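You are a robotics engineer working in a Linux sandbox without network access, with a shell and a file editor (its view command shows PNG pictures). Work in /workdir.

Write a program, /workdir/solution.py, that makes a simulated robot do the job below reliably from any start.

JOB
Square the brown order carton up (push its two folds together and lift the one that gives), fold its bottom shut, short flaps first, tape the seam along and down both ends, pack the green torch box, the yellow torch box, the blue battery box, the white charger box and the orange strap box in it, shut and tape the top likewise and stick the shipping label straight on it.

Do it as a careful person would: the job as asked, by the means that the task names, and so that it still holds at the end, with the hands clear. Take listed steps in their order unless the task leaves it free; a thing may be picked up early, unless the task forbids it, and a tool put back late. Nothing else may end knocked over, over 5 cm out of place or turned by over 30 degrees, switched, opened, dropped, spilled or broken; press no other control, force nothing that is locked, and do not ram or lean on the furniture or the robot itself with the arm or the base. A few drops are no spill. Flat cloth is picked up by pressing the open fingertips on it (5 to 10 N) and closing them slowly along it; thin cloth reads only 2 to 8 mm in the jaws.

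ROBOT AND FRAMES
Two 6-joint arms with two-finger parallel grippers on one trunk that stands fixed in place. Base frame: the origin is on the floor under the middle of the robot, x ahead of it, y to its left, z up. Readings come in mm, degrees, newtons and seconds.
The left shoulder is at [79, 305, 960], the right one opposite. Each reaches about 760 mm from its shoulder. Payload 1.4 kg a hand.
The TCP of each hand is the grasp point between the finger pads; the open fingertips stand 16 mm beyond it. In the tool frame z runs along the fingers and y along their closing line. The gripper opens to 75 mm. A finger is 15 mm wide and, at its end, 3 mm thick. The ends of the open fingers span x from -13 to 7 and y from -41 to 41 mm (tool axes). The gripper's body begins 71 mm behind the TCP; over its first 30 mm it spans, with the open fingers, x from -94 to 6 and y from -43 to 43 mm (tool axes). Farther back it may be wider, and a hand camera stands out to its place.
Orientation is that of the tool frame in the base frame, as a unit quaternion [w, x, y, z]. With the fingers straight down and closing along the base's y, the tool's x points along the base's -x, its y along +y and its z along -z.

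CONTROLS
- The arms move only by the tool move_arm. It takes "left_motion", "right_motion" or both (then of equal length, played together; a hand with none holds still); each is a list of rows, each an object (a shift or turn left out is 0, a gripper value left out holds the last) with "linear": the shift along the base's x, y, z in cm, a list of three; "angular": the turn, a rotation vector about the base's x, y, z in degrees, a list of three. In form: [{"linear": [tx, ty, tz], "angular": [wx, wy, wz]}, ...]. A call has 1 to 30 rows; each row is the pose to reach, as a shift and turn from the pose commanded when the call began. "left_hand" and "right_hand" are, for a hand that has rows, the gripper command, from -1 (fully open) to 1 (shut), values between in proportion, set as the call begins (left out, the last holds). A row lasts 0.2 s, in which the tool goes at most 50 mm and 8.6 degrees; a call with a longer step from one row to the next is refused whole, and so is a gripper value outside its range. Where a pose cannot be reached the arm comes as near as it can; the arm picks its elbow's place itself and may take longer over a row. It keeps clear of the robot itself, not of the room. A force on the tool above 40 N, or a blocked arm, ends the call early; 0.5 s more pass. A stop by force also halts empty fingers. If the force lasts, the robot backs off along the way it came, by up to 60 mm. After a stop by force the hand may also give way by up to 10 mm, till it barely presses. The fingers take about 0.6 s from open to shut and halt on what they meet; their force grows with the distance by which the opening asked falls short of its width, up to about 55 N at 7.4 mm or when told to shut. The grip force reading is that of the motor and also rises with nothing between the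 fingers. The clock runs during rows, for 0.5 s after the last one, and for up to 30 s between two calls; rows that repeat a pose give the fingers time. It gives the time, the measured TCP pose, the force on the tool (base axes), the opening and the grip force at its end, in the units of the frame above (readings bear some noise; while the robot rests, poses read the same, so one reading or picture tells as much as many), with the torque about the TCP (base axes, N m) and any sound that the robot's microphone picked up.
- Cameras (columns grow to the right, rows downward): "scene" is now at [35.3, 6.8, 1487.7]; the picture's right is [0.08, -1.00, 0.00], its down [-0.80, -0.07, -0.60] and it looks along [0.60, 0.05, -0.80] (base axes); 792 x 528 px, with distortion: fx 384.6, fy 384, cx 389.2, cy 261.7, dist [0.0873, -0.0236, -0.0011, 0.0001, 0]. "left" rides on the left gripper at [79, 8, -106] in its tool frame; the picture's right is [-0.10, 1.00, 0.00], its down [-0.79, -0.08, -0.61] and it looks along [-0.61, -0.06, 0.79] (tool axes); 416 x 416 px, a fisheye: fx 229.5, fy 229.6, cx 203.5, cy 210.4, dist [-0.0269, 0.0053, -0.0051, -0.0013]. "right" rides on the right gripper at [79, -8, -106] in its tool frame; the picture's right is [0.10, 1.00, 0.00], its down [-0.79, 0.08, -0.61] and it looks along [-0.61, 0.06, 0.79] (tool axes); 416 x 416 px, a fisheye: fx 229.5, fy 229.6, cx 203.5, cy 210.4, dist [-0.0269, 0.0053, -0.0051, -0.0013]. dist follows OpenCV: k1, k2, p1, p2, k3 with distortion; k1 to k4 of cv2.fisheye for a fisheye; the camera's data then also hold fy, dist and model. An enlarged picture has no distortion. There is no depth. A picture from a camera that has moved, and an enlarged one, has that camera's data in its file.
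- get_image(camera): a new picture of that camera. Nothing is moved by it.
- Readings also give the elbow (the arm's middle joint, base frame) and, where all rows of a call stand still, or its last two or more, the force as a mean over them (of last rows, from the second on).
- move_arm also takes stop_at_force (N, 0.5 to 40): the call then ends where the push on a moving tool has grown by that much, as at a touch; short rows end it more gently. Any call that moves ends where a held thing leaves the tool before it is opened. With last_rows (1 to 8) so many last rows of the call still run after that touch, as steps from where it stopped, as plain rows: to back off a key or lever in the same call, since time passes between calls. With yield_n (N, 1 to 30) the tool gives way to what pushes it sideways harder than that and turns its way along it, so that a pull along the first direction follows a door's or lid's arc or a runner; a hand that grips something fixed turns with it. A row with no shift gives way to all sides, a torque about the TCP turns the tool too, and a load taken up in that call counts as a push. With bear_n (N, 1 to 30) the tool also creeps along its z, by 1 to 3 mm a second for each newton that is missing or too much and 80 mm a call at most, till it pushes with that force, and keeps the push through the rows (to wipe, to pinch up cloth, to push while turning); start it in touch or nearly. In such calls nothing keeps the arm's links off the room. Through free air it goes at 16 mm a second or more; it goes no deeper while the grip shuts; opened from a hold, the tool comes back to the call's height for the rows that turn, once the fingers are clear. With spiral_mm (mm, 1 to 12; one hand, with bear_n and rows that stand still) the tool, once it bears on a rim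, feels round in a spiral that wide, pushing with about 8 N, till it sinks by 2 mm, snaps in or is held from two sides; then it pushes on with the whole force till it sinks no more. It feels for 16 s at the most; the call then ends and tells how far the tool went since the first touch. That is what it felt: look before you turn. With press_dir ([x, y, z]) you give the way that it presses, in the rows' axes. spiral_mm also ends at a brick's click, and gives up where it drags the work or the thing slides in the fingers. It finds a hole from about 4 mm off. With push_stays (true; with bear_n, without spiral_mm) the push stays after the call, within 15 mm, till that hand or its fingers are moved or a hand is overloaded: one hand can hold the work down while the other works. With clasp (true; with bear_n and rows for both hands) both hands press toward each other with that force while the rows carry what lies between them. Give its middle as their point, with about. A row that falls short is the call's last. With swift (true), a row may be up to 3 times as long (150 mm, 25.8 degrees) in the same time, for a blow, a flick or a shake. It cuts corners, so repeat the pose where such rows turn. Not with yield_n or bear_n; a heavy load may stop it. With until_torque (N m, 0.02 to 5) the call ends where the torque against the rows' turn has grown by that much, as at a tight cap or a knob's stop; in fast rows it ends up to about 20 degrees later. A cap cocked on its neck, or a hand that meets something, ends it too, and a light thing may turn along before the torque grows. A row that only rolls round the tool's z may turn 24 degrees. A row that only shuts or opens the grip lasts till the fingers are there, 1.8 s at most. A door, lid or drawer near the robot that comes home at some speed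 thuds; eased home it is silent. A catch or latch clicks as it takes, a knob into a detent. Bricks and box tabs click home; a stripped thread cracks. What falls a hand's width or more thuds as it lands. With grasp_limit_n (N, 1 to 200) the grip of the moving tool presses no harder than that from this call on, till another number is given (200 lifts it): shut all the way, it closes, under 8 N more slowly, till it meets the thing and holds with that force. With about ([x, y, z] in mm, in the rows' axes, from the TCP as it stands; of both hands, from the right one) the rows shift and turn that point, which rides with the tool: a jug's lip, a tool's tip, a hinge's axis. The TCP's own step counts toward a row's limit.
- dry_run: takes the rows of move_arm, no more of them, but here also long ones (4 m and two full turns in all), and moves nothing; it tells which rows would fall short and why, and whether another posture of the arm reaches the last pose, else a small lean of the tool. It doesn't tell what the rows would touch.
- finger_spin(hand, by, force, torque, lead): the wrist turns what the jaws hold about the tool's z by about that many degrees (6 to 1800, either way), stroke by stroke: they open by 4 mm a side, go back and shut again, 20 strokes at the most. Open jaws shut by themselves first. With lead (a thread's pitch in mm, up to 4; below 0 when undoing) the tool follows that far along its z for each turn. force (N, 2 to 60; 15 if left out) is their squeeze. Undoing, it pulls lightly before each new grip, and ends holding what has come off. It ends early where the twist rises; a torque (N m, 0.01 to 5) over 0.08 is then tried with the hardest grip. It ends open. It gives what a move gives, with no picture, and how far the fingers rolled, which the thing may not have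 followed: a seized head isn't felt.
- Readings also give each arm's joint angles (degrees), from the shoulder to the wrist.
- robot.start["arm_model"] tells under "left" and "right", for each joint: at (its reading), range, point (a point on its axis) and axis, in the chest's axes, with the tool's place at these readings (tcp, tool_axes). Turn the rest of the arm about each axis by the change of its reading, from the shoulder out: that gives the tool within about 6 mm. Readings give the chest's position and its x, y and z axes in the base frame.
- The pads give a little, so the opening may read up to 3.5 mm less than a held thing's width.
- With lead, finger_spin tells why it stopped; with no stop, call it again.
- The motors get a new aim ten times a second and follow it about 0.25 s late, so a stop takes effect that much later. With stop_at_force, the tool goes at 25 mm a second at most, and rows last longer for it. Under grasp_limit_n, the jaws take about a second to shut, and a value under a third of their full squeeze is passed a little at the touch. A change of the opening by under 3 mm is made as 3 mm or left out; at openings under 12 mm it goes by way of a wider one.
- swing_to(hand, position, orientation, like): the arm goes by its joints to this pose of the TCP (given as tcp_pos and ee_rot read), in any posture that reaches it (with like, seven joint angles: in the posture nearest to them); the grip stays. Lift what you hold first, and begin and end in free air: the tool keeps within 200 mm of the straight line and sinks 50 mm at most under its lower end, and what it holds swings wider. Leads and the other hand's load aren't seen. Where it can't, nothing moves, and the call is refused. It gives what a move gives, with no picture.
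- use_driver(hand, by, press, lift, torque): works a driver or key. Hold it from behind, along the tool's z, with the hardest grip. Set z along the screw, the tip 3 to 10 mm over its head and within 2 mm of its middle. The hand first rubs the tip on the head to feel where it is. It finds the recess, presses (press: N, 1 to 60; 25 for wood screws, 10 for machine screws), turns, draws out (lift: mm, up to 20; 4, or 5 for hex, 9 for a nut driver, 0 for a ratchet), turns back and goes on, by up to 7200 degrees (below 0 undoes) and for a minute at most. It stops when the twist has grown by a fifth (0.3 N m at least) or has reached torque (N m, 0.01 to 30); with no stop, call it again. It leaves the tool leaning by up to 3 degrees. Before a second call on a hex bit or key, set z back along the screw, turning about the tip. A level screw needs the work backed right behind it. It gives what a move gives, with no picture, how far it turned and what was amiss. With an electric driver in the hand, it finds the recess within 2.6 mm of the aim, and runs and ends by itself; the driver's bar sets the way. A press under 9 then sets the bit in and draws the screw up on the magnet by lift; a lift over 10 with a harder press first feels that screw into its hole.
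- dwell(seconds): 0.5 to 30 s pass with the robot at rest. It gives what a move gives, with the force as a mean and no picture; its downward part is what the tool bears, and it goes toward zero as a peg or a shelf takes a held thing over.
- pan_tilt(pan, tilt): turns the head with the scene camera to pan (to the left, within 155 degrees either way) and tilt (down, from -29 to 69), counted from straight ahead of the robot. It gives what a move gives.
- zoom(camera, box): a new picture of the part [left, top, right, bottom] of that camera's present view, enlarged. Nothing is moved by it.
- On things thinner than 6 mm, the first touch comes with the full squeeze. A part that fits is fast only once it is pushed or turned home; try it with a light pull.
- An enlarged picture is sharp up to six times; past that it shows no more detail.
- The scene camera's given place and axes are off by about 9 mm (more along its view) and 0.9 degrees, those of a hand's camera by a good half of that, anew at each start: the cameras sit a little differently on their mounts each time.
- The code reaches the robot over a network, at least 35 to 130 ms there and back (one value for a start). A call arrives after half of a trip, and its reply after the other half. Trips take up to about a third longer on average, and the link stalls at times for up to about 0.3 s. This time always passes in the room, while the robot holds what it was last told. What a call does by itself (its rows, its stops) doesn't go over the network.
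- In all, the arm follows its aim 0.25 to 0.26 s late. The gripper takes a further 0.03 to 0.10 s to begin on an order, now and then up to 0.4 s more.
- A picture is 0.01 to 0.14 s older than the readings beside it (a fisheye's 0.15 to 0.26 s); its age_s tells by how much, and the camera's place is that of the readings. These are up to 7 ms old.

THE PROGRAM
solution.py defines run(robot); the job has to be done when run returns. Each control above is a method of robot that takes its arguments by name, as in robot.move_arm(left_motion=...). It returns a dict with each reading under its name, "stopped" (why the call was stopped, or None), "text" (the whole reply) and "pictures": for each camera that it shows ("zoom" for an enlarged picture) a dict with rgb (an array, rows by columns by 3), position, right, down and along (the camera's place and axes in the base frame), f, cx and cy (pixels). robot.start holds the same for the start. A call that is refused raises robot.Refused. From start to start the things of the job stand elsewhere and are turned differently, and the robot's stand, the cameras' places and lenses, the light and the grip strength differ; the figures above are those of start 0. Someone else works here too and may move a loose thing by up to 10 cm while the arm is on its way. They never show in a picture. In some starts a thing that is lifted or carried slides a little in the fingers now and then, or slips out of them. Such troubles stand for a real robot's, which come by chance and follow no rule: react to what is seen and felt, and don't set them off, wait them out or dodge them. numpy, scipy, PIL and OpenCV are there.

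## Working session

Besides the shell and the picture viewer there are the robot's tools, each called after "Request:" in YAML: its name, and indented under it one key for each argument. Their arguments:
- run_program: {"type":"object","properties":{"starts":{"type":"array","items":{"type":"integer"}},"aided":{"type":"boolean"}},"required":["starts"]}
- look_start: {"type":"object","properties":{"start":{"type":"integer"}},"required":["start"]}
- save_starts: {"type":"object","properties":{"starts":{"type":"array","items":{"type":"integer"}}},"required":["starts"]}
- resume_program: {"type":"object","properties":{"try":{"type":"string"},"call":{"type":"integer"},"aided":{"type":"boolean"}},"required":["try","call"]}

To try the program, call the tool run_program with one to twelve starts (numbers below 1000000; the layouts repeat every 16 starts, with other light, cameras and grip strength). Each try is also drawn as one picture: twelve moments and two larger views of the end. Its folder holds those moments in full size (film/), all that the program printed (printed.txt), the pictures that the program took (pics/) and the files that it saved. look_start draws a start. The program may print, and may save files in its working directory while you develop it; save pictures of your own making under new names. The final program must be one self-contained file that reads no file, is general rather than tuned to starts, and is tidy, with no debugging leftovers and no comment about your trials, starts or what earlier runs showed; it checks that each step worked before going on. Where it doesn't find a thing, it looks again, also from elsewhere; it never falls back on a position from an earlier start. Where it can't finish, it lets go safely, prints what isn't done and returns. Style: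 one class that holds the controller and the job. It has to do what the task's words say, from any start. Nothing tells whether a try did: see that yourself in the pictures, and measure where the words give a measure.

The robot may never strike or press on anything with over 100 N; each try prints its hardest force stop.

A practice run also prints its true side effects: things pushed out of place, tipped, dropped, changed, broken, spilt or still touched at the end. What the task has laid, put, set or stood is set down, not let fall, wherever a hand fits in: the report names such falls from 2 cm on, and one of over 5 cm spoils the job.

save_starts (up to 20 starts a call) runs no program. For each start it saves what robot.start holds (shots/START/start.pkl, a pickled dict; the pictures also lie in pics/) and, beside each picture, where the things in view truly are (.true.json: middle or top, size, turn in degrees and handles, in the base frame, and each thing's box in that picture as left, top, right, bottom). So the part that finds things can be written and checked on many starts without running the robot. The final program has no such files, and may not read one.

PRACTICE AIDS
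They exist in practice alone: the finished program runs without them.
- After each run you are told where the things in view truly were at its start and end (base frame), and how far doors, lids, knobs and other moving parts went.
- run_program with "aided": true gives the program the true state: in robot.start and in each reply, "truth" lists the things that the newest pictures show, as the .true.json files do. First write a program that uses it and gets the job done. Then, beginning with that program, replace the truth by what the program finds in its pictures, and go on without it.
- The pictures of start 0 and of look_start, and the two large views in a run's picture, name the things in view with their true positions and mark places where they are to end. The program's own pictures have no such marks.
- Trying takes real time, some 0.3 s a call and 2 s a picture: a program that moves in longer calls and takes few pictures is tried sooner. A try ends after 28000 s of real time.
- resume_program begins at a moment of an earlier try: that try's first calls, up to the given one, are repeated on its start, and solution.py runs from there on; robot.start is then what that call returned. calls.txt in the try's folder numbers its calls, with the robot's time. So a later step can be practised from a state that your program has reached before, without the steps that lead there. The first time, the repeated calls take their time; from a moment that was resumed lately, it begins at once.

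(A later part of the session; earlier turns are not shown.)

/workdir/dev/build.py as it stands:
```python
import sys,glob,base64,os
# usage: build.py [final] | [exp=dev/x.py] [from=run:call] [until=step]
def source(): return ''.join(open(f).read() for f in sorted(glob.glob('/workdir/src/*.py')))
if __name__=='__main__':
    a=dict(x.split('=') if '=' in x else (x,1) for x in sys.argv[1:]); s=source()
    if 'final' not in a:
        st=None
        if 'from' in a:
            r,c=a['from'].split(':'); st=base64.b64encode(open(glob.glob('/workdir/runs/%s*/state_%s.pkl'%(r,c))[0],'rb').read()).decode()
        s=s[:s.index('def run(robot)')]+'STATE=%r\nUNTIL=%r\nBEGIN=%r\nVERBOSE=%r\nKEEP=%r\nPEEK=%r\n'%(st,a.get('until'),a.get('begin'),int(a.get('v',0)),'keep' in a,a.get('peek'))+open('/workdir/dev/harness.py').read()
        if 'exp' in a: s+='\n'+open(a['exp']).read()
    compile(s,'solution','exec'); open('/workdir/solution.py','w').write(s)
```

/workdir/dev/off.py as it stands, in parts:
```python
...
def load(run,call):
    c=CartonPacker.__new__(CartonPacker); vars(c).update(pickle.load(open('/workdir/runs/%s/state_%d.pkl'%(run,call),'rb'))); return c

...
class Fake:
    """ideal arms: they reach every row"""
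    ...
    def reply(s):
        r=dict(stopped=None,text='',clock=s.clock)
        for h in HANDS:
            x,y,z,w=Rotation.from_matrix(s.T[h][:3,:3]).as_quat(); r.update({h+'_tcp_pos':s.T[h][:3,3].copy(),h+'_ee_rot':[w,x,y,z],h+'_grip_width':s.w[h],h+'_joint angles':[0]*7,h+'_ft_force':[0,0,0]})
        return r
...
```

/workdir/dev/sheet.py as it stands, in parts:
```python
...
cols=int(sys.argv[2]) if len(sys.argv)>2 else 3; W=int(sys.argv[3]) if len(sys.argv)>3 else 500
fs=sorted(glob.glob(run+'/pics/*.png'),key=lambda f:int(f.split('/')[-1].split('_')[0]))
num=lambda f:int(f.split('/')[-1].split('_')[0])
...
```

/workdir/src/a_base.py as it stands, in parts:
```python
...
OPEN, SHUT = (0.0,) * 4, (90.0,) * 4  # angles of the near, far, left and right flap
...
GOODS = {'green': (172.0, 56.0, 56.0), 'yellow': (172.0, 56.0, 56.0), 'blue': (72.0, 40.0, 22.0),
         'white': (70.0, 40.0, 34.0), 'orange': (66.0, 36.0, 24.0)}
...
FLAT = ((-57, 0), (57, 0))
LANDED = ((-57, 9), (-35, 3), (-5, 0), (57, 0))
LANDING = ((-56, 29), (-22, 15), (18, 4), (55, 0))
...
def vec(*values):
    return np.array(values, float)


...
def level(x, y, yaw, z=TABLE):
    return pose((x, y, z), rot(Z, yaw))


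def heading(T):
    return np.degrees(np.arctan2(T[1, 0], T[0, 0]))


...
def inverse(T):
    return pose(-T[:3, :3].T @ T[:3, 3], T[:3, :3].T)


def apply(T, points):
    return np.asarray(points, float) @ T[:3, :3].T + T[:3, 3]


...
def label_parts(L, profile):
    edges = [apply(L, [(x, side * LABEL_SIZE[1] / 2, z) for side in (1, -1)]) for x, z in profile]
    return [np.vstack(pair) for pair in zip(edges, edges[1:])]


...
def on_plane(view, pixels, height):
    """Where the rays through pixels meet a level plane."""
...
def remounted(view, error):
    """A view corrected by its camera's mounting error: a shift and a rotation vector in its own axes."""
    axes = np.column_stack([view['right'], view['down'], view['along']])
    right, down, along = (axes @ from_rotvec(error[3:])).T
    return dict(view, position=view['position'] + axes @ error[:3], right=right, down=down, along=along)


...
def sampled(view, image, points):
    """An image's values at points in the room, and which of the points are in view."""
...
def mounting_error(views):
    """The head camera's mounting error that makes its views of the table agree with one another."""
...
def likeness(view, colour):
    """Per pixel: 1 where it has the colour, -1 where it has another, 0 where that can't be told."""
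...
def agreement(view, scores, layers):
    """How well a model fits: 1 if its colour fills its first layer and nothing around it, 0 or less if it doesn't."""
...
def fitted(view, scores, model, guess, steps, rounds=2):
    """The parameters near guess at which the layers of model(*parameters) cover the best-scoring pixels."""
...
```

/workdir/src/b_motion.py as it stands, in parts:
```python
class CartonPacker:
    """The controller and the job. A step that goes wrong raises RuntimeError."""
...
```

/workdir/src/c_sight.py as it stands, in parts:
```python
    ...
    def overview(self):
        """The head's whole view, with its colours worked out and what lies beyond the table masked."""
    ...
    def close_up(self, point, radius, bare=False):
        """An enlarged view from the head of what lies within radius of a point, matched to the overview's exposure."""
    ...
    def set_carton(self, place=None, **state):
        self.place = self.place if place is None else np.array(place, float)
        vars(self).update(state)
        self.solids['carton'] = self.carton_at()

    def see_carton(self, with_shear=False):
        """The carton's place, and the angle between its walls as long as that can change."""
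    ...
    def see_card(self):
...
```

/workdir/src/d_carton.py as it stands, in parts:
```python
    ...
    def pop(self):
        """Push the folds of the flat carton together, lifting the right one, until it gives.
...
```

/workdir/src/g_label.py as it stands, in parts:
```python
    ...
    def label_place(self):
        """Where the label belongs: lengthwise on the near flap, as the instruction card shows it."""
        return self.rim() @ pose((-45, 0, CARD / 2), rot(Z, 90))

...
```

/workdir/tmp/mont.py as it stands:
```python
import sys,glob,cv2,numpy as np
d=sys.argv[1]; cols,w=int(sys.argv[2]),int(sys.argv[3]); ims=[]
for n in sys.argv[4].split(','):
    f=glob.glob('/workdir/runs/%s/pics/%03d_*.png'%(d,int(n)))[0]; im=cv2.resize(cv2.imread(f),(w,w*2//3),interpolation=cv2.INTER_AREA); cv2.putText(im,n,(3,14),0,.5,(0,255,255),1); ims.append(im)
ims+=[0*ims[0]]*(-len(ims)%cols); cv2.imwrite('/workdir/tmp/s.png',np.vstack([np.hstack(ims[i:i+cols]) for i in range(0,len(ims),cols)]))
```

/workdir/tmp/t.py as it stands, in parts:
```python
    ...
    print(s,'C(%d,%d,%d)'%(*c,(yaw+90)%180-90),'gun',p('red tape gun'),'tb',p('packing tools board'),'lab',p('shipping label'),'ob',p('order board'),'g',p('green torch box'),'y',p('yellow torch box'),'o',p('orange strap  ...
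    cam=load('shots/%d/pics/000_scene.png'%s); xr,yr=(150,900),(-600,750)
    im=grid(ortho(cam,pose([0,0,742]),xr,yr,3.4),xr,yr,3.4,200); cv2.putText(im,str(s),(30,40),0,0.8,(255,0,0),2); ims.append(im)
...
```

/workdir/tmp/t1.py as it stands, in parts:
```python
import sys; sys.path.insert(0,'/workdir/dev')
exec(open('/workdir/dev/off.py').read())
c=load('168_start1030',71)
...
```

View /workdir/tmp/s1.png

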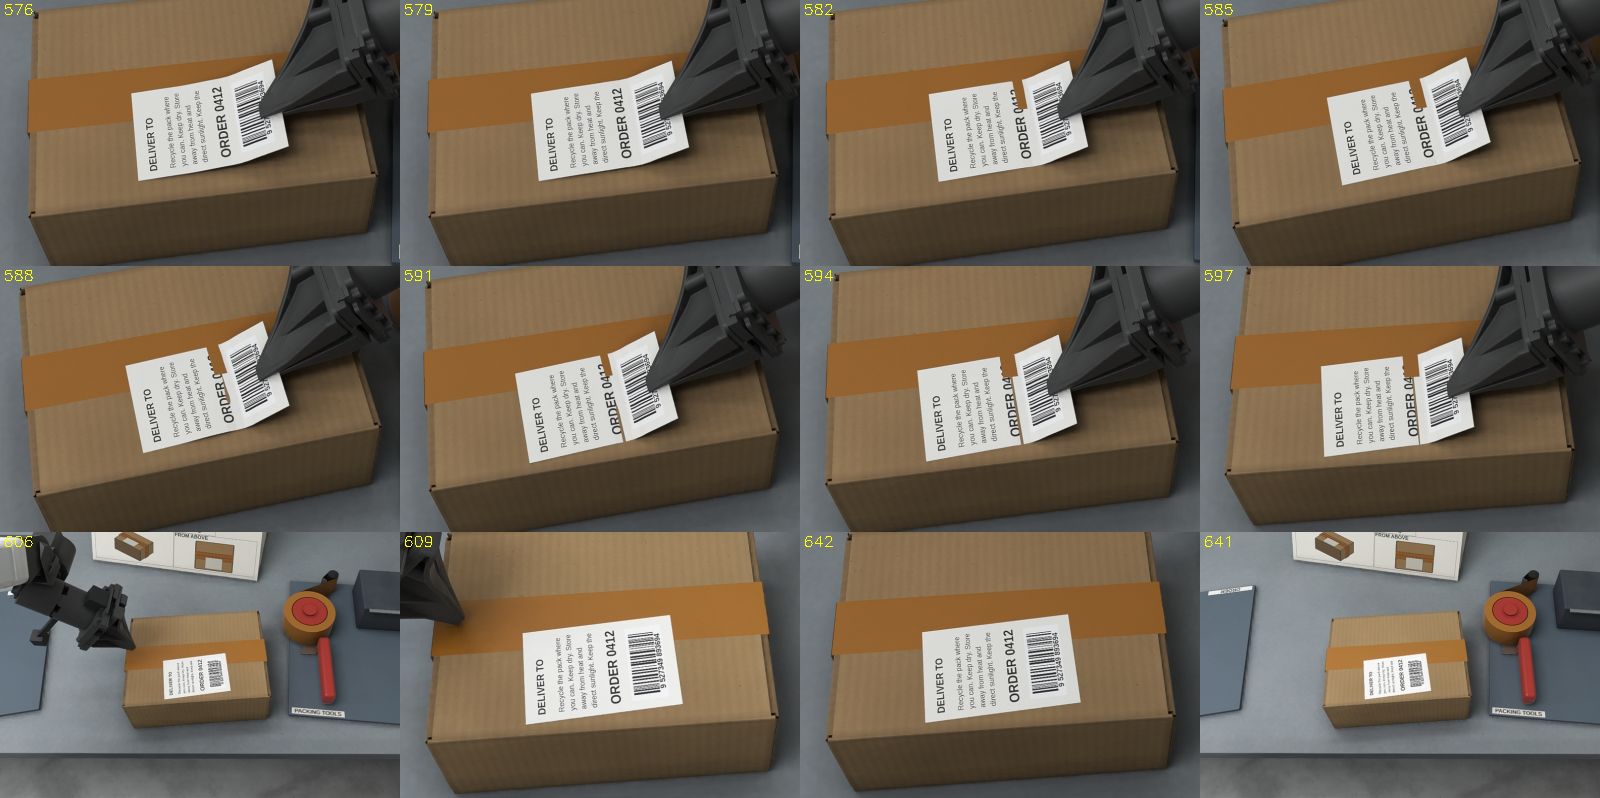

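View /workdir/tmp/s2.png

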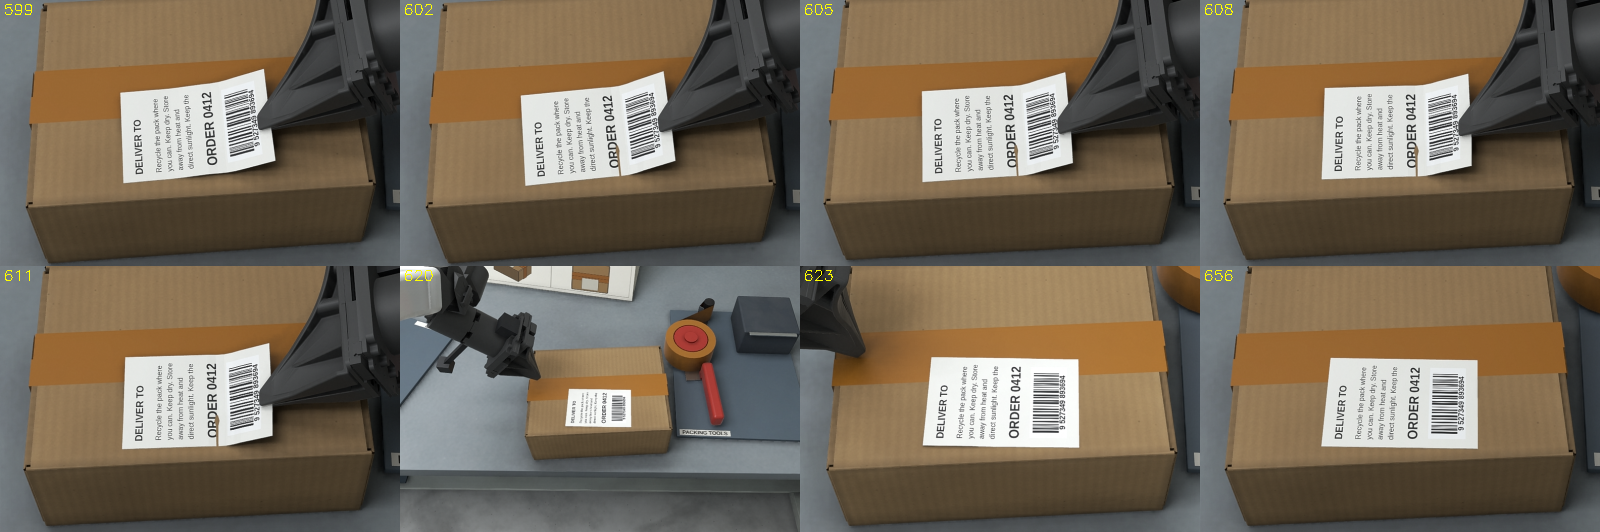

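View /workdir/tmp/s.png

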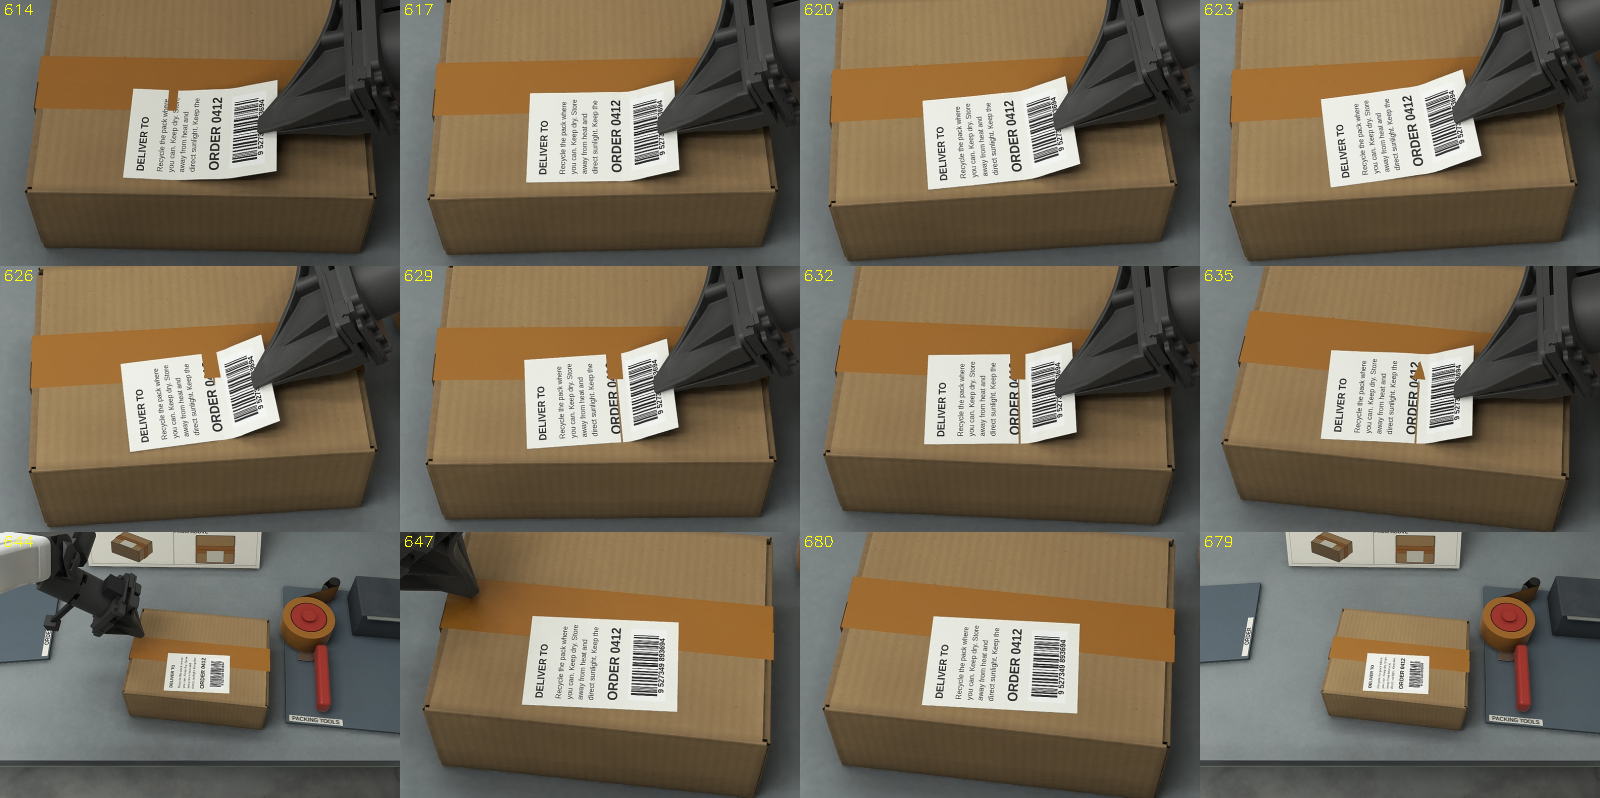

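```bash
cd /workdir; cat > tmp/rp.py <<'E'
exec(open('/workdir/dev/off.py').read())
class Rec(Fake):
    def __init__(s,d):
        Fake.__init__(s); s.d='/workdir/runs/'+d; s.q=[]
        s.files={int(os.path.basename(f).split('_')[0]):f for f in glob.glob(s.d+'/pics/*.png') if not os.path.basename(f).startswith('000')}
    def pic(s,n):
        f=s.files[n]; j=json.load(open(f[:-3]+'json')); v={k:np.array(x) if isinstance(x,list) else x for k,x in j.items()}
        v['rgb']=cv2.imread(f)[...,::-1].copy(); return v
    def get_image(s,**k): return dict(s.reply(),pictures={'scene':s.pic(s.q.pop(0))})
    def zoom(s,**k): return dict(s.reply(),pictures={'zoom':s.pic(s.q.pop(0))})
def packer(d):
    r=Rec(d); c=CartonPacker(r); S=sorted(n for n,f in r.files.items() if 'scene' in f)
    c.mount=mounting_error([r.pic(n) for n in S[:6]]); r.q=[S[6]]; c.see_card(); r.S=S
    return r,c
E
cat > tmp/lab.py <<'E'
exec(open('/workdir/tmp/rp.py').read())
def flex(c,view,L,profile,free):
    def model(x,y,yaw,*rises):
        pr=[(a,h+(rises[i] if i<len(rises) else 0)) for i,(a,h) in enumerate(profile)]
        return [label_parts(level(x,y,yaw,L[2,3]),pr)]
    scores=[likeness(view,'white')]
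    p=fitted(view,scores,model,vec(*L[:2,3],heading(L),*[0]*free),(5,5,3,*[6]*free))
    return p,agreement(view,scores,model(*p))
for d,S,ns in [('170_start2002',552,[576,579,582,585,588,591,594,597,609,642]),('170_start2010',575,[599,602,605,608,611,623,656]),('170_start2011',589,[614,617,620,623,626,629,632,635,647,680])][int(sys.argv[1]):int(sys.argv[2])]:
    r,c=packer(d); r.q=[S]; c.overview(); c.lying=False; c.upper=c.lower=SHUT; c.shear=90; c.packed=list(GOODS)
    v=remounted(r.pic(ns[0]),c.mount); p=on_plane(v,vec(v['cx'],v['cy']),840); c.set_carton(vec(p[0]+45,p[1],0))
    for n in ns:
        r.q=[n-1]*3; c.see_carton(); L=c.label_place(); r.q=[n]; view=c.close_up(L[:3,3],100)
        out=''
        for pr,free in ((LANDING,0),(LANDED,0),(FLAT,0),(LANDING,3),(LANDED,2),(LANDED,3)):
            t=time.time(); p,a=flex(c,view,L,pr,free); e=inverse(L)@level(*p[:3],L[2,3])
            out+=' | %4.1f %4.1f %4.1f° %.2f'%(*e[:2,3],heading(e),a)+(' '+str(p[3:].round()) if free else '')
        print(d[-4:],n,'%.1f'%c.place[2],out,flush=True)
E
(timeout 280 python3 tmp/lab.py 0 1 > tmp/l0.txt 2>&1 &) ; timeout 280 python3 tmp/lab.py 1 3; cat tmp/l0.txt
```

```text
Traceback (most recent call last):
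  File "/workdir/tmp/lab.py", line 13, in <module>
    r.q=[n-1]*3; c.see_carton(); L=c.label_place(); r.q=[n]; view=c.close_up(L[:3,3],100)
                 ~~~~~~~~~~~~^^
  File "<string>", line 983, in see_carton
  File "<string>", line 938, in locate
  File "<string>", line 885, in close_up
  File "<string>", line 649, in call
  File "<string>", line 10, in zoom
IndexError: pop from empty list
```

```bash
cd /workdir; cat >> tmp/rp.py <<'E'
_loc=CartonPacker.locate
def lenient(c): c.locate=lambda *a,**k:_loc(c,*a,**dict(k,good=-9))
E
sed -i 's/r,c=packer(d);/r,c=packer(d); lenient(c);/' tmp/lab.py; (timeout 280 python3 tmp/lab.py 0 1 > tmp/l0.txt 2>&1 &) ; timeout 280 python3 tmp/lab.py 1 3; cat tmp/l0.txt
```

```text
2010 599 4.9  |  5.3  1.2 -3.1° 0.90 |  4.6 -4.1  3.2° 0.89 |  3.4 -4.8  4.4° 0.82 |  4.5 -4.0  2.3° 0.94 [-18. -14.  -5.] |  3.1 -4.0  2.8° 0.87 [-2.  2.] |  3.5 -5.4  4.3° 0.90 [-3. -3. -3.]
2010 602 4.9  |  2.2  2.4 -2.8° 0.88 |  1.5 -2.8  3.7° 0.86 |  0.2 -3.5  4.9° 0.82 |  1.4 -4.0  3.9° 0.93 [-20. -18.  -6.] |  0.4 -2.8  3.3° 0.86 [1. 1.] |  0.0 -3.0  2.7° 0.87 [ 4.  2. -2.]
2010 605 3.7  |  2.6  2.0 -4.0° 0.88 |  2.5 -3.4  2.5° 0.86 |  0.8 -4.0  3.6° 0.81 |  3.6 -1.7  0.3° 0.91 [-12. -12.  -2.] |  1.8 -3.1  1.5° 0.87 [5. 1.] |  0.8 -4.5  2.7° 0.87 [ 1. -1. -3.]
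2010 608 3.9  |  2.0  1.4 -6.4° 0.89 |  1.4 -4.1  0.4° 0.87 | -0.1 -4.7  1.3° 0.81 |  1.9 -2.4 -2.0° 0.92 [-12. -12.  -2.] |  2.7 -3.8 -0.5° 0.87 [3. 0.] |  0.2 -4.5 -0.5° 0.87 [ 3.  0. -2.]
2010 611 3.8  |  2.0  4.8 -6.5° 0.89 |  1.7 -0.8  0.1° 0.87 |  0.1 -1.3  1.4° 0.81 |  1.9  3.4 -4.2° 0.91 [-4. -6.  1.] |  1.1 -0.8 -0.1° 0.87 [ 3. -0.] |  1.1 -1.2 -0.1° 0.87 [ 3. -1. -2.]
2010 623 3.7  |  0.7  6.9 -11.1° 0.74 |  0.0  1.6 -5.8° 0.92 | -0.4  0.7 -4.3° 0.93 |  0.2 -0.4 -3.5° 0.97 [-31. -18.  -6.] | -0.0  0.2 -2.4° 0.94 [-14.  -7.] | -0.8 -0.1 -3.5° 0.94 [-12.  -7.  -2.]
2010 656 3.4  |  0.7  7.2 -10.8° 0.74 |  0.1  2.0 -5.6° 0.92 |  0.0  0.7 -3.8° 0.93 |  0.4 -0.4 -3.1° 0.97 [-31. -19.  -6.] |  0.1  0.6 -3.3° 0.93 [-12.  -4.] |  0.1  3.8 -5.4° 0.91 [-2.  3.  7.]
2011 614 -0.9  | -0.4  5.1 -4.4° 0.81 | -1.1 -0.2  1.7° 0.78 | -1.3 -0.7  2.6° 0.74 | -0.2  5.6 -4.4° 0.81 [ 3. -1.  2.] | -0.7  0.1  1.3° 0.78 [2. 1.] | -1.0 -2.1  2.2° 0.80 [-4. -3. -6.]
2011 617 1.7  |  0.1  5.8 -4.9° 0.83 | -0.1  0.6  0.7° 0.81 | -1.4 -0.1  2.0° 0.78 | -0.3 -2.4  1.4° 0.88 [-25. -22. -10.] |  0.6  0.7  0.2° 0.81 [ 3. -1.] | -0.9 -1.0  1.2° 0.83 [-1. -3. -5.]
2011 620 4.0  |  1.3  6.1 -2.0° 0.82 | -0.3  0.7  4.3° 0.82 | -0.6  0.2  5.1° 0.80 |  0.9 -2.1  4.8° 0.89 [-24. -22. -10.] | -0.4  0.7  4.7° 0.83 [-3. -1.] |  0.6 -5.2  8.4° 0.82 [-17. -16. -14.]
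2011 623 4.2  |  1.3  2.6  0.2° 0.82 |  0.0 -2.8  6.8° 0.83 | -0.6 -3.4  7.3° 0.80 |  0.7 -4.9  6.1° 0.89 [-22. -20.  -9.] | -0.8 -2.8  6.6° 0.81 [-7.  2.] |  0.6 -8.1 10.3° 0.83 [-14. -14. -12.]
2011 626 4.1  |  2.1  1.8 -0.4° 0.75 |  0.0 -3.6  6.2° 0.75 | -0.2 -4.1  6.9° 0.72 |  1.6 -7.0  6.3° 0.82 [-25. -23. -12.] | -0.5 -3.7  6.0° 0.71 [-11.   2.] |  1.0 -8.4  9.1° 0.79 [-12. -12. -12.]
2011 629 0.7  |  1.7  2.4 -0.5° 0.75 |  1.3 -3.0  5.5° 0.75 |  0.2 -3.7  6.8° 0.72 |  1.6 -5.9  6.4° 0.82 [-25. -22. -10.] |  1.2 -3.1  6.0° 0.75 [ 1. -1.] |  1.8 -9.6 10.6° 0.75 [-18. -18. -15.]
2011 632 -2.4  |  1.0  2.1 -1.1° 0.76 |  1.2 -3.3  4.8° 0.74 |  0.2 -3.8  5.8° 0.71 |  1.1 -5.3  5.2° 0.81 [-22. -20.  -9.] |  1.3 -3.0  4.7° 0.74 [ 2. -1.] |  1.1 -7.1  7.9° 0.77 [-10. -12.  -8.]
2011 635 -6.1  |  1.1  1.8 -1.1° 0.81 |  1.7 -3.2  4.7° 0.78 |  0.7 -4.2  6.5° 0.77 |  1.2  0.6  0.6° 0.82 [-2. -8.  1.] |  2.2 -3.2  4.0° 0.79 [ 4. -1.] |  1.0 -8.4  8.2° 0.81 [-12. -14. -12.]
2011 647 -6.2  | -0.6  2.8 -3.9° 0.75 | -0.7 -2.1  1.5° 0.92 | -0.6 -3.2  3.0° 0.93 | -0.0 -4.0  3.6° 0.96 [-30. -17.  -6.] | -0.4 -3.7  3.6° 0.94 [-11.  -4.] | -0.2 -5.8  5.3° 0.95 [-18. -10.  -6.]
2011 680 -6.9  | -0.7  2.5 -3.0° 0.77 | -0.9 -2.3  1.9° 0.92 | -0.8 -3.4  3.6° 0.94 | -0.4 -4.6  4.3° 0.97 [-33. -19.  -7.] | -0.7 -3.9  4.5° 0.94 [-13.  -5.] | -0.7 -5.5  5.2° 0.96 [-16.  -9.  -5.]
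2002 576 7.5  | -5.1 -3.5 -1.8° 0.82 | -6.0 -9.0  5.0° 0.81 | -5.9 -9.4  5.8° 0.77 | -5.1 -10.1  3.4° 0.86 [-19. -16.  -9.] | -6.3 -9.0  4.8° 0.80 [1. 0.] | -5.8 -11.2  5.5° 0.82 [-4. -3. -7.]
2002 579 7.5  | -6.2 -3.1 -2.0° 0.81 | -7.2 -8.6  4.8° 0.80 | -7.7 -9.1  5.5° 0.77 | -6.5 -10.8  3.7° 0.86 [-21. -19. -10.] | -7.7 -8.9  4.7° 0.80 [-4. -0.] | -6.6 -13.6  7.4° 0.82 [-11. -12. -11.]
2002 582 8.5  | -6.0 -1.6 -2.6° 0.75 | -6.9 -7.3  3.7° 0.75 | -8.0 -7.8  5.0° 0.73 | -6.6 -9.8  4.0° 0.81 [-23. -22.  -9.] | -7.1 -7.4  4.3° 0.75 [-2. -1.] | -7.2 -12.4  6.9° 0.79 [-12. -13. -12.]
2002 585 11.7  | -5.5 -1.7 -2.3° 0.74 | -6.4 -7.2  4.1° 0.74 | -7.7 -8.0  5.1° 0.73 | -6.0 -10.9  4.6° 0.82 [-26. -23. -11.] | -8.5 -7.1  3.7° 0.72 [-8.  2.] | -7.2 -12.1  6.9° 0.79 [-11. -12. -12.]
2002 588 12.9  | -4.3 -2.2 -2.3° 0.72 | -5.6 -7.5  4.8° 0.72 | -6.5 -8.3  5.8° 0.71 | -4.7 -11.6  5.5° 0.80 [-27. -25. -13.] | -6.9 -8.0  5.0° 0.69 [-13.  -1.] | -5.4 -13.4  8.8° 0.76 [-14. -17. -13.]
2002 591 10.4  |  3.1  5.4 -0.6° 0.77 |  0.7 -0.2  5.9° 0.76 |  1.1 -0.7  6.9° 0.74 |  3.2 -4.2  7.5° 0.84 [-28. -26. -12.] |  0.6 -0.2  5.9° 0.74 [-6.  1.] |  2.5 -5.8  9.9° 0.80 [-14. -16. -14.]
2002 594 7.6  |  2.5  5.4 -0.7° 0.75 |  1.6  0.3  5.9° 0.73 |  1.4 -0.3  7.0° 0.71 |  2.6 -2.6  6.1° 0.80 [-24. -23. -10.] |  0.5  0.5  4.8° 0.73 [4. 1.] |  2.3 -5.0  9.1° 0.77 [-13. -15. -13.]
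2002 597 4.6  |  1.7  5.6 -0.5° 0.75 |  1.0  0.4  5.5° 0.73 |  0.5 -0.1  6.5° 0.70 |  2.0 -2.6  6.0° 0.79 [-23. -23. -11.] |  2.5  0.9  3.8° 0.73 [6. 1.] |  1.0 -2.0  6.2° 0.75 [-3. -6. -7.]
2002 609 4.4  |  0.9  6.3 -2.3° 0.78 |  0.6  1.6  2.0° 0.92 |  0.7  0.4  3.7° 0.93 |  1.2 -0.5  4.0° 0.96 [-31. -17.  -8.] |  0.5  0.1  4.8° 0.94 [-14.  -5.] |  0.8 -2.6  6.1° 0.95 [-20. -11.  -7.]
2002 642 4.6  |  1.2  6.2 -3.0° 0.78 |  1.1  1.5  1.8° 0.91 |  0.9  0.3  3.8° 0.93 |  1.4 -0.9  4.3° 0.96 [-32. -19.  -7.] |  0.8 -0.1  4.8° 0.93 [-14.  -6.] |  1.2  0.4  4.1° 0.93 [-11.  -4.  -1.]
```

```bash
cd /workdir; grep -n -A22 "^def likeness" src/a_base.py; grep -n -A8 "^def sampled" src/a_base.py; grep -n -A12 "^def outline" src/a_base.py; grep -n -A8 "^def halved" src/a_base.py; grep -n "^LENGTH\|^WIDTH\|^CARD\|^DEPTH\|WIDTH =" src/a_base.py; python3 tmp/mont.py 170_start2003 4 400 580,582,585,588,591,594,606,639; cp tmp/s.png tmp/s1.png; for s in 2000 2004 2005 2006 2007 2009; do echo == $s;  ls runs/170_start$s/pics | grep png | sort -n | tail -26 | tr '\n' ' ' | sed 's/_zoom.png/z/g; s/_scene.png/S/g'; echo; done
```

```text
535:def likeness(view, colour):
536-    """Per pixel: 1 where it has the colour, -1 where it has another, 0 where that can't be told."""
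537-    _, saturation, light = view['tones']
538-    score = np.ones_like(light)
539-    for values, (low, high), soft in zip(view['tones'], COLOURS[colour], (3, min(0.12, abs(COLOURS[colour][1][0]) / 2), 0.1)):
540-        score = np.minimum(score, np.minimum(values - low, high - values) / soft)
541-    score = score.clip(-1, 1)
542-    if colour == 'slate':
543-        score[(score < 0) & ((saturation > 0.1) | (light < -0.7) | (light > 0.25))] = 0
544-    elif colour not in ('brown', 'red'):
545-        score = cv2.morphologyEx(score, cv2.MORPH_CLOSE, np.ones((view['print'],) * 2))
546-    return score * view['unhidden']
547-
548-
549-def in_large_patch(view, mask, area):
550-    """Per pixel: whether it belongs to a patch of the mask that covers more than an area on the table."""
551-    _, labels, stats, middles = cv2.connectedComponentsWithStats(mask.astype(np.uint8))
552-    depths = (on_plane(view, middles, TABLE) - view['position']) @ view['along']
553-    return mask & (stats[:, cv2.CC_STAT_AREA] * (depths / view['f']) ** 2 > area)[labels]
554-
555-
556-def box_scores(view, colour):
557-    """Scores for the layers of box_layers."""
458:def sampled(view, image, points):
459-    """An image's values at points in the room, and which of the points are in view."""
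460-    pixels = project(view, points).astype(np.float32)
461-    rays = points - view['position']
462-    seen = (rays @ view['along'] > 0.5 * np.linalg.norm(rays, axis=-1)) & (pixels > 12).all(-1)
463-    seen &= (pixels < np.array(image.shape[1::-1]) - 12).all(-1)
464-    return cv2.remap(image, pixels[..., 0], pixels[..., 1], cv2.INTER_CUBIC, borderMode=cv2.BORDER_REPLICATE), seen
465-
466-
567:def outline(view, parts):
568-    """The picture's area that convex parts, each given by its points, cover together."""
569-    cover = np.zeros(view['rgb'].shape[:2], np.uint8)
570-    for points in parts:
571-        hull = cv2.convexHull(np.round(16 * project(view, points).clip(-2000, 3000)).astype(np.int32))
572-        cv2.fillConvexPoly(cover, hull, 255, cv2.LINE_AA, 4)
573-    return cover
574-
575-
576-def agreement(view, scores, layers):
577-    """How well a model fits: 1 if its colour fills its first layer and nothing around it, 0 or less if it doesn't."""
578-    insides = [outline(view, parts) > 127 for parts in layers]
579-    whole = np.any(insides, 0).astype(np.uint8)
448:def halved(view):
449-    small = cv2.resize(view['rgb'], None, fx=0.5, fy=0.5, interpolation=cv2.INTER_AREA)
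450-    return dict(view, rgb=small, f=view['f'] / 2, cx=view['cx'] / 2 - 0.25, cy=view['cy'] / 2 - 0.25)
451-
452-
453-def table_grid(step):
454-    xs, ys = np.meshgrid(np.arange(1000, 200, -step), np.arange(750, -650, -step), indexing='ij')
455-    return np.stack([xs, ys, np.full(xs.shape, TABLE + 6)], -1)
456-
36:LENGTH, WIDTH, DEPTH, FLAP, CARD = 250.0, 180.0, 96.5, 90.0, 3.5
== 2000
1039S 1040z 1042z 1052z 1054z 1059z 1061z 1063z 1064z 1066z 1067z 1069z 1070z 1072z 1073z 1075z 1076z 1078z 1079z 1081z 1082z 1090z 1092z 1093z 1125z 1126z 
== 2004
574z 575z 577z 588z 589S 590z 592z 603z 605z 610z 612z 614z 615z 617z 618z 620z 621z 623z 624z 626z 627z 636z 638z 639z 671z 672z 
== 2005
565z 566z 569z 580z 581S 582z 584z 594z 596z 601z 603z 605z 606z 608z 609z 611z 612z 614z 615z 617z 618z 627z 629z 630z 662z 663z 
== 2006
604z 605z 607z 618z 619S 620z 622z 631z 633z 638z 640z 642z 643z 645z 646z 648z 649z 651z 652z 654z 655z 664z 666z 667z 699z 700z 
== 2007
630z 641z 642S 643z 645z 655z 657z 662z 664z 666z 667z 669z 670z 672z 673z 675z 676z 678z 679z 681z 682z 691z 693z 694z 726z 727z 
== 2009
537z 548z 549S 550z 552z 563z 565z 570z 572z 574z 575z 577z 578z 580z 581z 583z 584z 586z 587z 589z 590z 599z 601z 602z 634z 635z 
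```

View /workdir/tmp/s1.png

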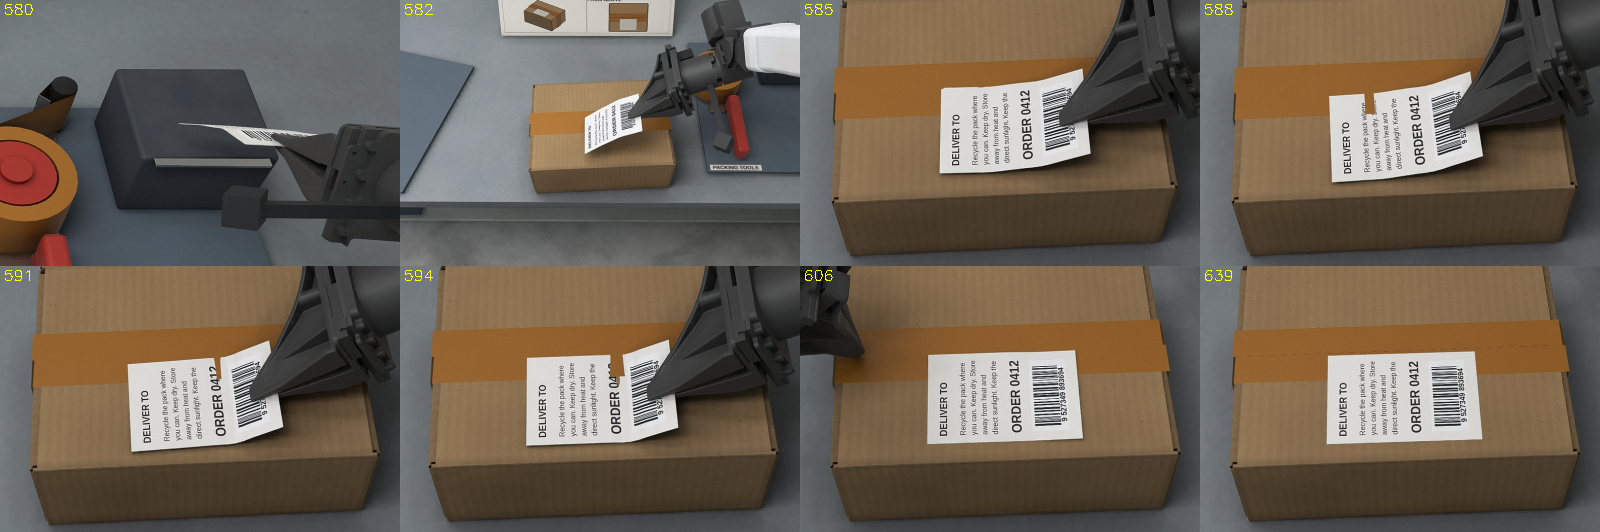

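```bash
cd /workdir; cat > tmp/lab2.py <<'E'
exec(open('/workdir/tmp/rp.py').read())
def free_end(view,L):
    xs, ys = np.meshgrid(np.arange(95, 20, -0.5), np.arange(-70, 70, 0.5))
    white = (sampled(view, likeness(view, 'white'), apply(L, np.stack([xs, ys, 0 * xs], -1)))[0] + 0.4).clip(0, 0.8) / 0.8
    ends = xs[0, -1] + 0.5 * np.maximum.accumulate(white, 1).sum(1)
    rows = np.flatnonzero(ends > np.percentile(ends, 75) - 12)
    if len(rows)<100: return None
    middle=ys[rows,0].mean()
    inner = rows[np.abs(ys[rows,0]-middle)<28]
    slope, end = np.polyfit(ys[inner, 0]-middle, ends[inner], 1)
    return end, middle, -np.degrees(np.arctan(slope)), len(rows)/2, np.std(ends[inner]-slope*(ys[inner,0]-middle))
runs=[('2002',552,[573,576,579,582,585,588,591,594,597,609,642]),('2010',575,[596,599,602,605,608,611,623,656]),('2011',589,[611,614,617,620,623,626,629,632,635,647,680]),
('2003',561,[582,585,588,591,594,606,639]),('2000',1039,[1061,1064,1067,1070,1073,1076,1079,1082,1093,1126]),('2004',589,[612,615,618,621,624,627,639,672]),('2005',581,[603,606,609,612,615,618,630,663]),
('2006',619,[640,643,646,649,652,655,667,700]),('2007',642,[664,667,670,673,676,679,682,694,727]),('2009',549,[572,575,578,581,584,587,590,602,635])]
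for d,S,ns in runs[int(sys.argv[1])::2]:
    r,c=packer('170_start'+d); lenient(c); r.q=[S]; c.overview(); c.lying=False; c.upper=c.lower=SHUT; c.shear=90; c.packed=list(GOODS)
    v=remounted(r.pic(ns[1]),c.mount); p=on_plane(v,vec(v['cx'],v['cy']),840); c.set_carton(vec(p[0]+45,p[1],0)); r.q=[S+1]*3; c.see_carton(); c.set_carton(c.place)
    for n in ns:
        first=n==ns[0]
        r.q=[n if first else n-1]*3; c.see_carton(); L=c.label_place(); r.q=[n]; view=c.close_up(L[:3,3],260 if first else 100)
        e=free_end(view,L)
        print(d,n,'%.1f'%c.place[2],e and 'end %.1f mid %.1f yaw %.1f width %.0f sd %.2f'%e,flush=True)
E
(timeout 280 python3 tmp/lab2.py 0 > tmp/l0.txt 2>&1 &) ; timeout 280 python3 tmp/lab2.py 1; sleep 2; cat tmp/l0.txt
```

```text
2010 596 4.9 end 42.9 mid -18.8 yaw 0.4 width 87 sd 0.20
2010 599 5.0 end 58.3 mid -3.0 yaw 1.8 width 78 sd 0.09
2010 602 5.0 end 57.2 mid -0.5 yaw 2.5 width 78 sd 0.10
2010 605 4.0 end 56.7 mid -2.0 yaw 1.2 width 78 sd 0.06
2010 608 3.7 end 55.7 mid -4.0 yaw -0.4 width 78 sd 0.11
2010 611 3.7 end 55.3 mid -1.0 yaw -0.5 width 78 sd 0.09
2010 623 3.7 end 56.7 mid -2.2 yaw -3.9 width 76 sd 0.08
2010 656 3.3 end 56.4 mid -1.5 yaw -3.8 width 76 sd 0.10
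2003 582 3.2 end 27.9 mid -0.2 yaw 4.0 width 140 sd 2.38
2003 585 3.3 end 45.2 mid -6.2 yaw -2.2 width 74 sd 0.09
2003 588 3.3 end 52.8 mid 0.2 yaw 0.9 width 74 sd 0.10
2003 591 3.3 end 53.2 mid 1.5 yaw 1.6 width 74 sd 0.08
2003 594 2.8 end 54.4 mid -1.0 yaw -0.6 width 74 sd 0.12
2003 606 2.7 end 56.6 mid -3.0 yaw -0.7 width 76 sd 0.05
2003 639 2.9 end 56.3 mid -2.8 yaw -1.0 width 75 sd 0.15
2004 612 2.2 end 29.7 mid -0.2 yaw -3.8 width 140 sd 0.88
2004 615 2.0 end 44.0 mid -1.5 yaw -4.0 width 74 sd 0.09
2004 618 2.0 end 52.3 mid 0.0 yaw 0.7 width 72 sd 0.07
2004 621 2.0 end 52.8 mid 0.5 yaw 1.1 width 72 sd 0.13
2004 624 2.0 end 55.3 mid -2.5 yaw -0.8 width 74 sd 0.08
2004 627 1.9 end 55.8 mid -0.5 yaw -1.4 width 74 sd 0.12
2004 639 1.8 end 57.3 mid -1.8 yaw -1.4 width 76 sd 0.08
2004 672 1.9 end 57.2 mid -1.8 yaw -1.6 width 75 sd 0.09
2006 640 3.7 end 28.0 mid -0.2 yaw 4.9 width 140 sd 2.56
2006 643 3.7 end 44.4 mid -7.2 yaw -1.7 width 75 sd 0.11
2006 646 3.9 end 52.5 mid 0.2 yaw 1.2 width 75 sd 0.10
2006 649 3.8 end 52.4 mid 0.2 yaw 1.5 width 75 sd 0.10
2006 652 2.5 end 52.5 mid 0.0 yaw 0.9 width 76 sd 0.11
2006 655 0.7 end 53.3 mid -1.2 yaw -0.0 width 75 sd 0.16
2006 667 0.6 end 55.1 mid -1.8 yaw 0.1 width 75 sd 0.09
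2006 700 0.6 end 55.0 mid -1.8 yaw 0.0 width 75 sd 0.06
2009 572 3.8 end 33.3 mid -17.0 yaw -4.1 width 82 sd 0.33
2009 575 3.6 end 48.4 mid -3.0 yaw -2.5 width 76 sd 0.11
2009 578 4.0 end 54.7 mid -1.5 yaw 1.4 width 76 sd 0.11
2009 581 4.1 end 54.3 mid -1.0 yaw 1.6 width 76 sd 0.10
2009 584 1.9 end 54.6 mid -1.0 yaw 1.6 width 76 sd 0.14
2009 587 0.1 end 54.6 mid -1.8 yaw 1.1 width 75 sd 0.12
2009 590 -1.2 end 54.5 mid -2.5 yaw 0.6 width 76 sd 0.13
2009 602 -1.8 end 55.7 mid -1.5 yaw 1.2 width 76 sd 0.12
2009 635 -1.7 end 54.9 mid -1.8 yaw 1.0 width 76 sd 0.11
2002 573 7.6 end 33.6 mid -20.8 yaw -0.0 width 84 sd 0.24
2002 576 7.6 end 48.0 mid -5.8 yaw 1.0 width 76 sd 0.12
2002 579 7.4 end 47.5 mid -5.5 yaw 1.6 width 76 sd 0.10
2002 582 8.6 end 48.0 mid -4.5 yaw 1.7 width 76 sd 0.11
2002 585 11.8 end 48.6 mid -4.5 yaw 1.9 width 76 sd 0.10
2002 588 12.8 end 49.2 mid -4.2 yaw 2.3 width 76 sd 0.10
2002 591 10.5 end 56.9 mid 3.8 yaw 3.7 width 76 sd 0.10
2002 594 7.6 end 56.7 mid 4.2 yaw 3.6 width 76 sd 0.10
2002 597 4.4 end 56.2 mid 4.2 yaw 3.7 width 76 sd 0.09
2002 609 4.5 end 57.7 mid 4.0 yaw 3.7 width 76 sd 0.09
2002 642 4.3 end 57.1 mid 4.0 yaw 3.7 width 76 sd 0.11
2011 611 -1.1 end 39.2 mid -11.5 yaw -3.1 width 82 sd 0.29
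2011 614 -1.3 end 54.3 mid 0.5 yaw -1.8 width 76 sd 0.11
2011 617 1.7 end 54.7 mid 0.5 yaw -1.1 width 76 sd 0.13
2011 620 4.0 end 56.1 mid 4.0 yaw 2.3 width 76 sd 0.10
2011 623 4.0 end 55.6 mid 2.2 yaw 4.5 width 76 sd 0.11
2011 626 4.1 end 56.1 mid 0.8 yaw 4.2 width 76 sd 0.09
2011 629 0.7 end 55.9 mid 0.8 yaw 3.7 width 76 sd 0.10
2011 632 -2.7 end 55.5 mid 0.5 yaw 3.2 width 76 sd 0.13
2011 635 -6.2 end 55.8 mid 0.0 yaw 3.1 width 76 sd 0.11
2011 647 -6.2 end 56.0 mid -0.2 yaw 3.1 width 76 sd 0.11
2011 680 -6.8 end 56.3 mid -0.2 yaw 3.3 width 76 sd 0.11
2000 1061 2.7 end 36.0 mid -20.2 yaw -0.6 width 84 sd 0.02
2000 1064 2.7 end 50.7 mid -2.8 yaw -0.1 width 76 sd 0.10
2000 1067 4.4 end 51.5 mid -2.5 yaw 0.2 width 76 sd 0.09
2000 1070 8.0 end 57.9 mid 3.8 yaw 1.8 width 76 sd 0.11
2000 1073 10.4 end 57.7 mid 3.8 yaw 2.2 width 76 sd 0.11
2000 1076 11.0 end 56.2 mid 2.5 yaw 3.6 width 76 sd 0.11
2000 1079 11.0 end 56.1 mid -1.5 yaw -0.2 width 76 sd 0.12
2000 1082 11.0 end 56.4 mid -0.2 yaw -1.7 width 76 sd 0.11
2000 1093 10.8 end 57.1 mid 1.0 yaw -1.5 width 76 sd 0.11
2000 1126 10.8 end 57.3 mid 0.8 yaw -1.5 width 75 sd 0.11
2005 603 3.0 end 40.7 mid -13.5 yaw -1.5 width 84 sd 0.09
2005 606 3.1 end 54.8 mid 1.5 yaw -0.0 width 76 sd 0.12
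2005 609 3.3 end 54.6 mid -2.0 yaw 3.7 width 78 sd 0.10
2005 612 3.2 end 55.1 mid -1.8 yaw 4.0 width 77 sd 0.12
2005 615 1.5 end 56.1 mid -2.8 yaw 1.1 width 77 sd 0.09
2005 618 1.0 end 56.4 mid -1.2 yaw 0.5 width 77 sd 0.14
2005 630 0.6 end 58.6 mid 0.8 yaw 0.9 width 75 sd 0.12
2005 663 0.2 end 57.7 mid 1.2 yaw 0.4 width 75 sd 0.13
```

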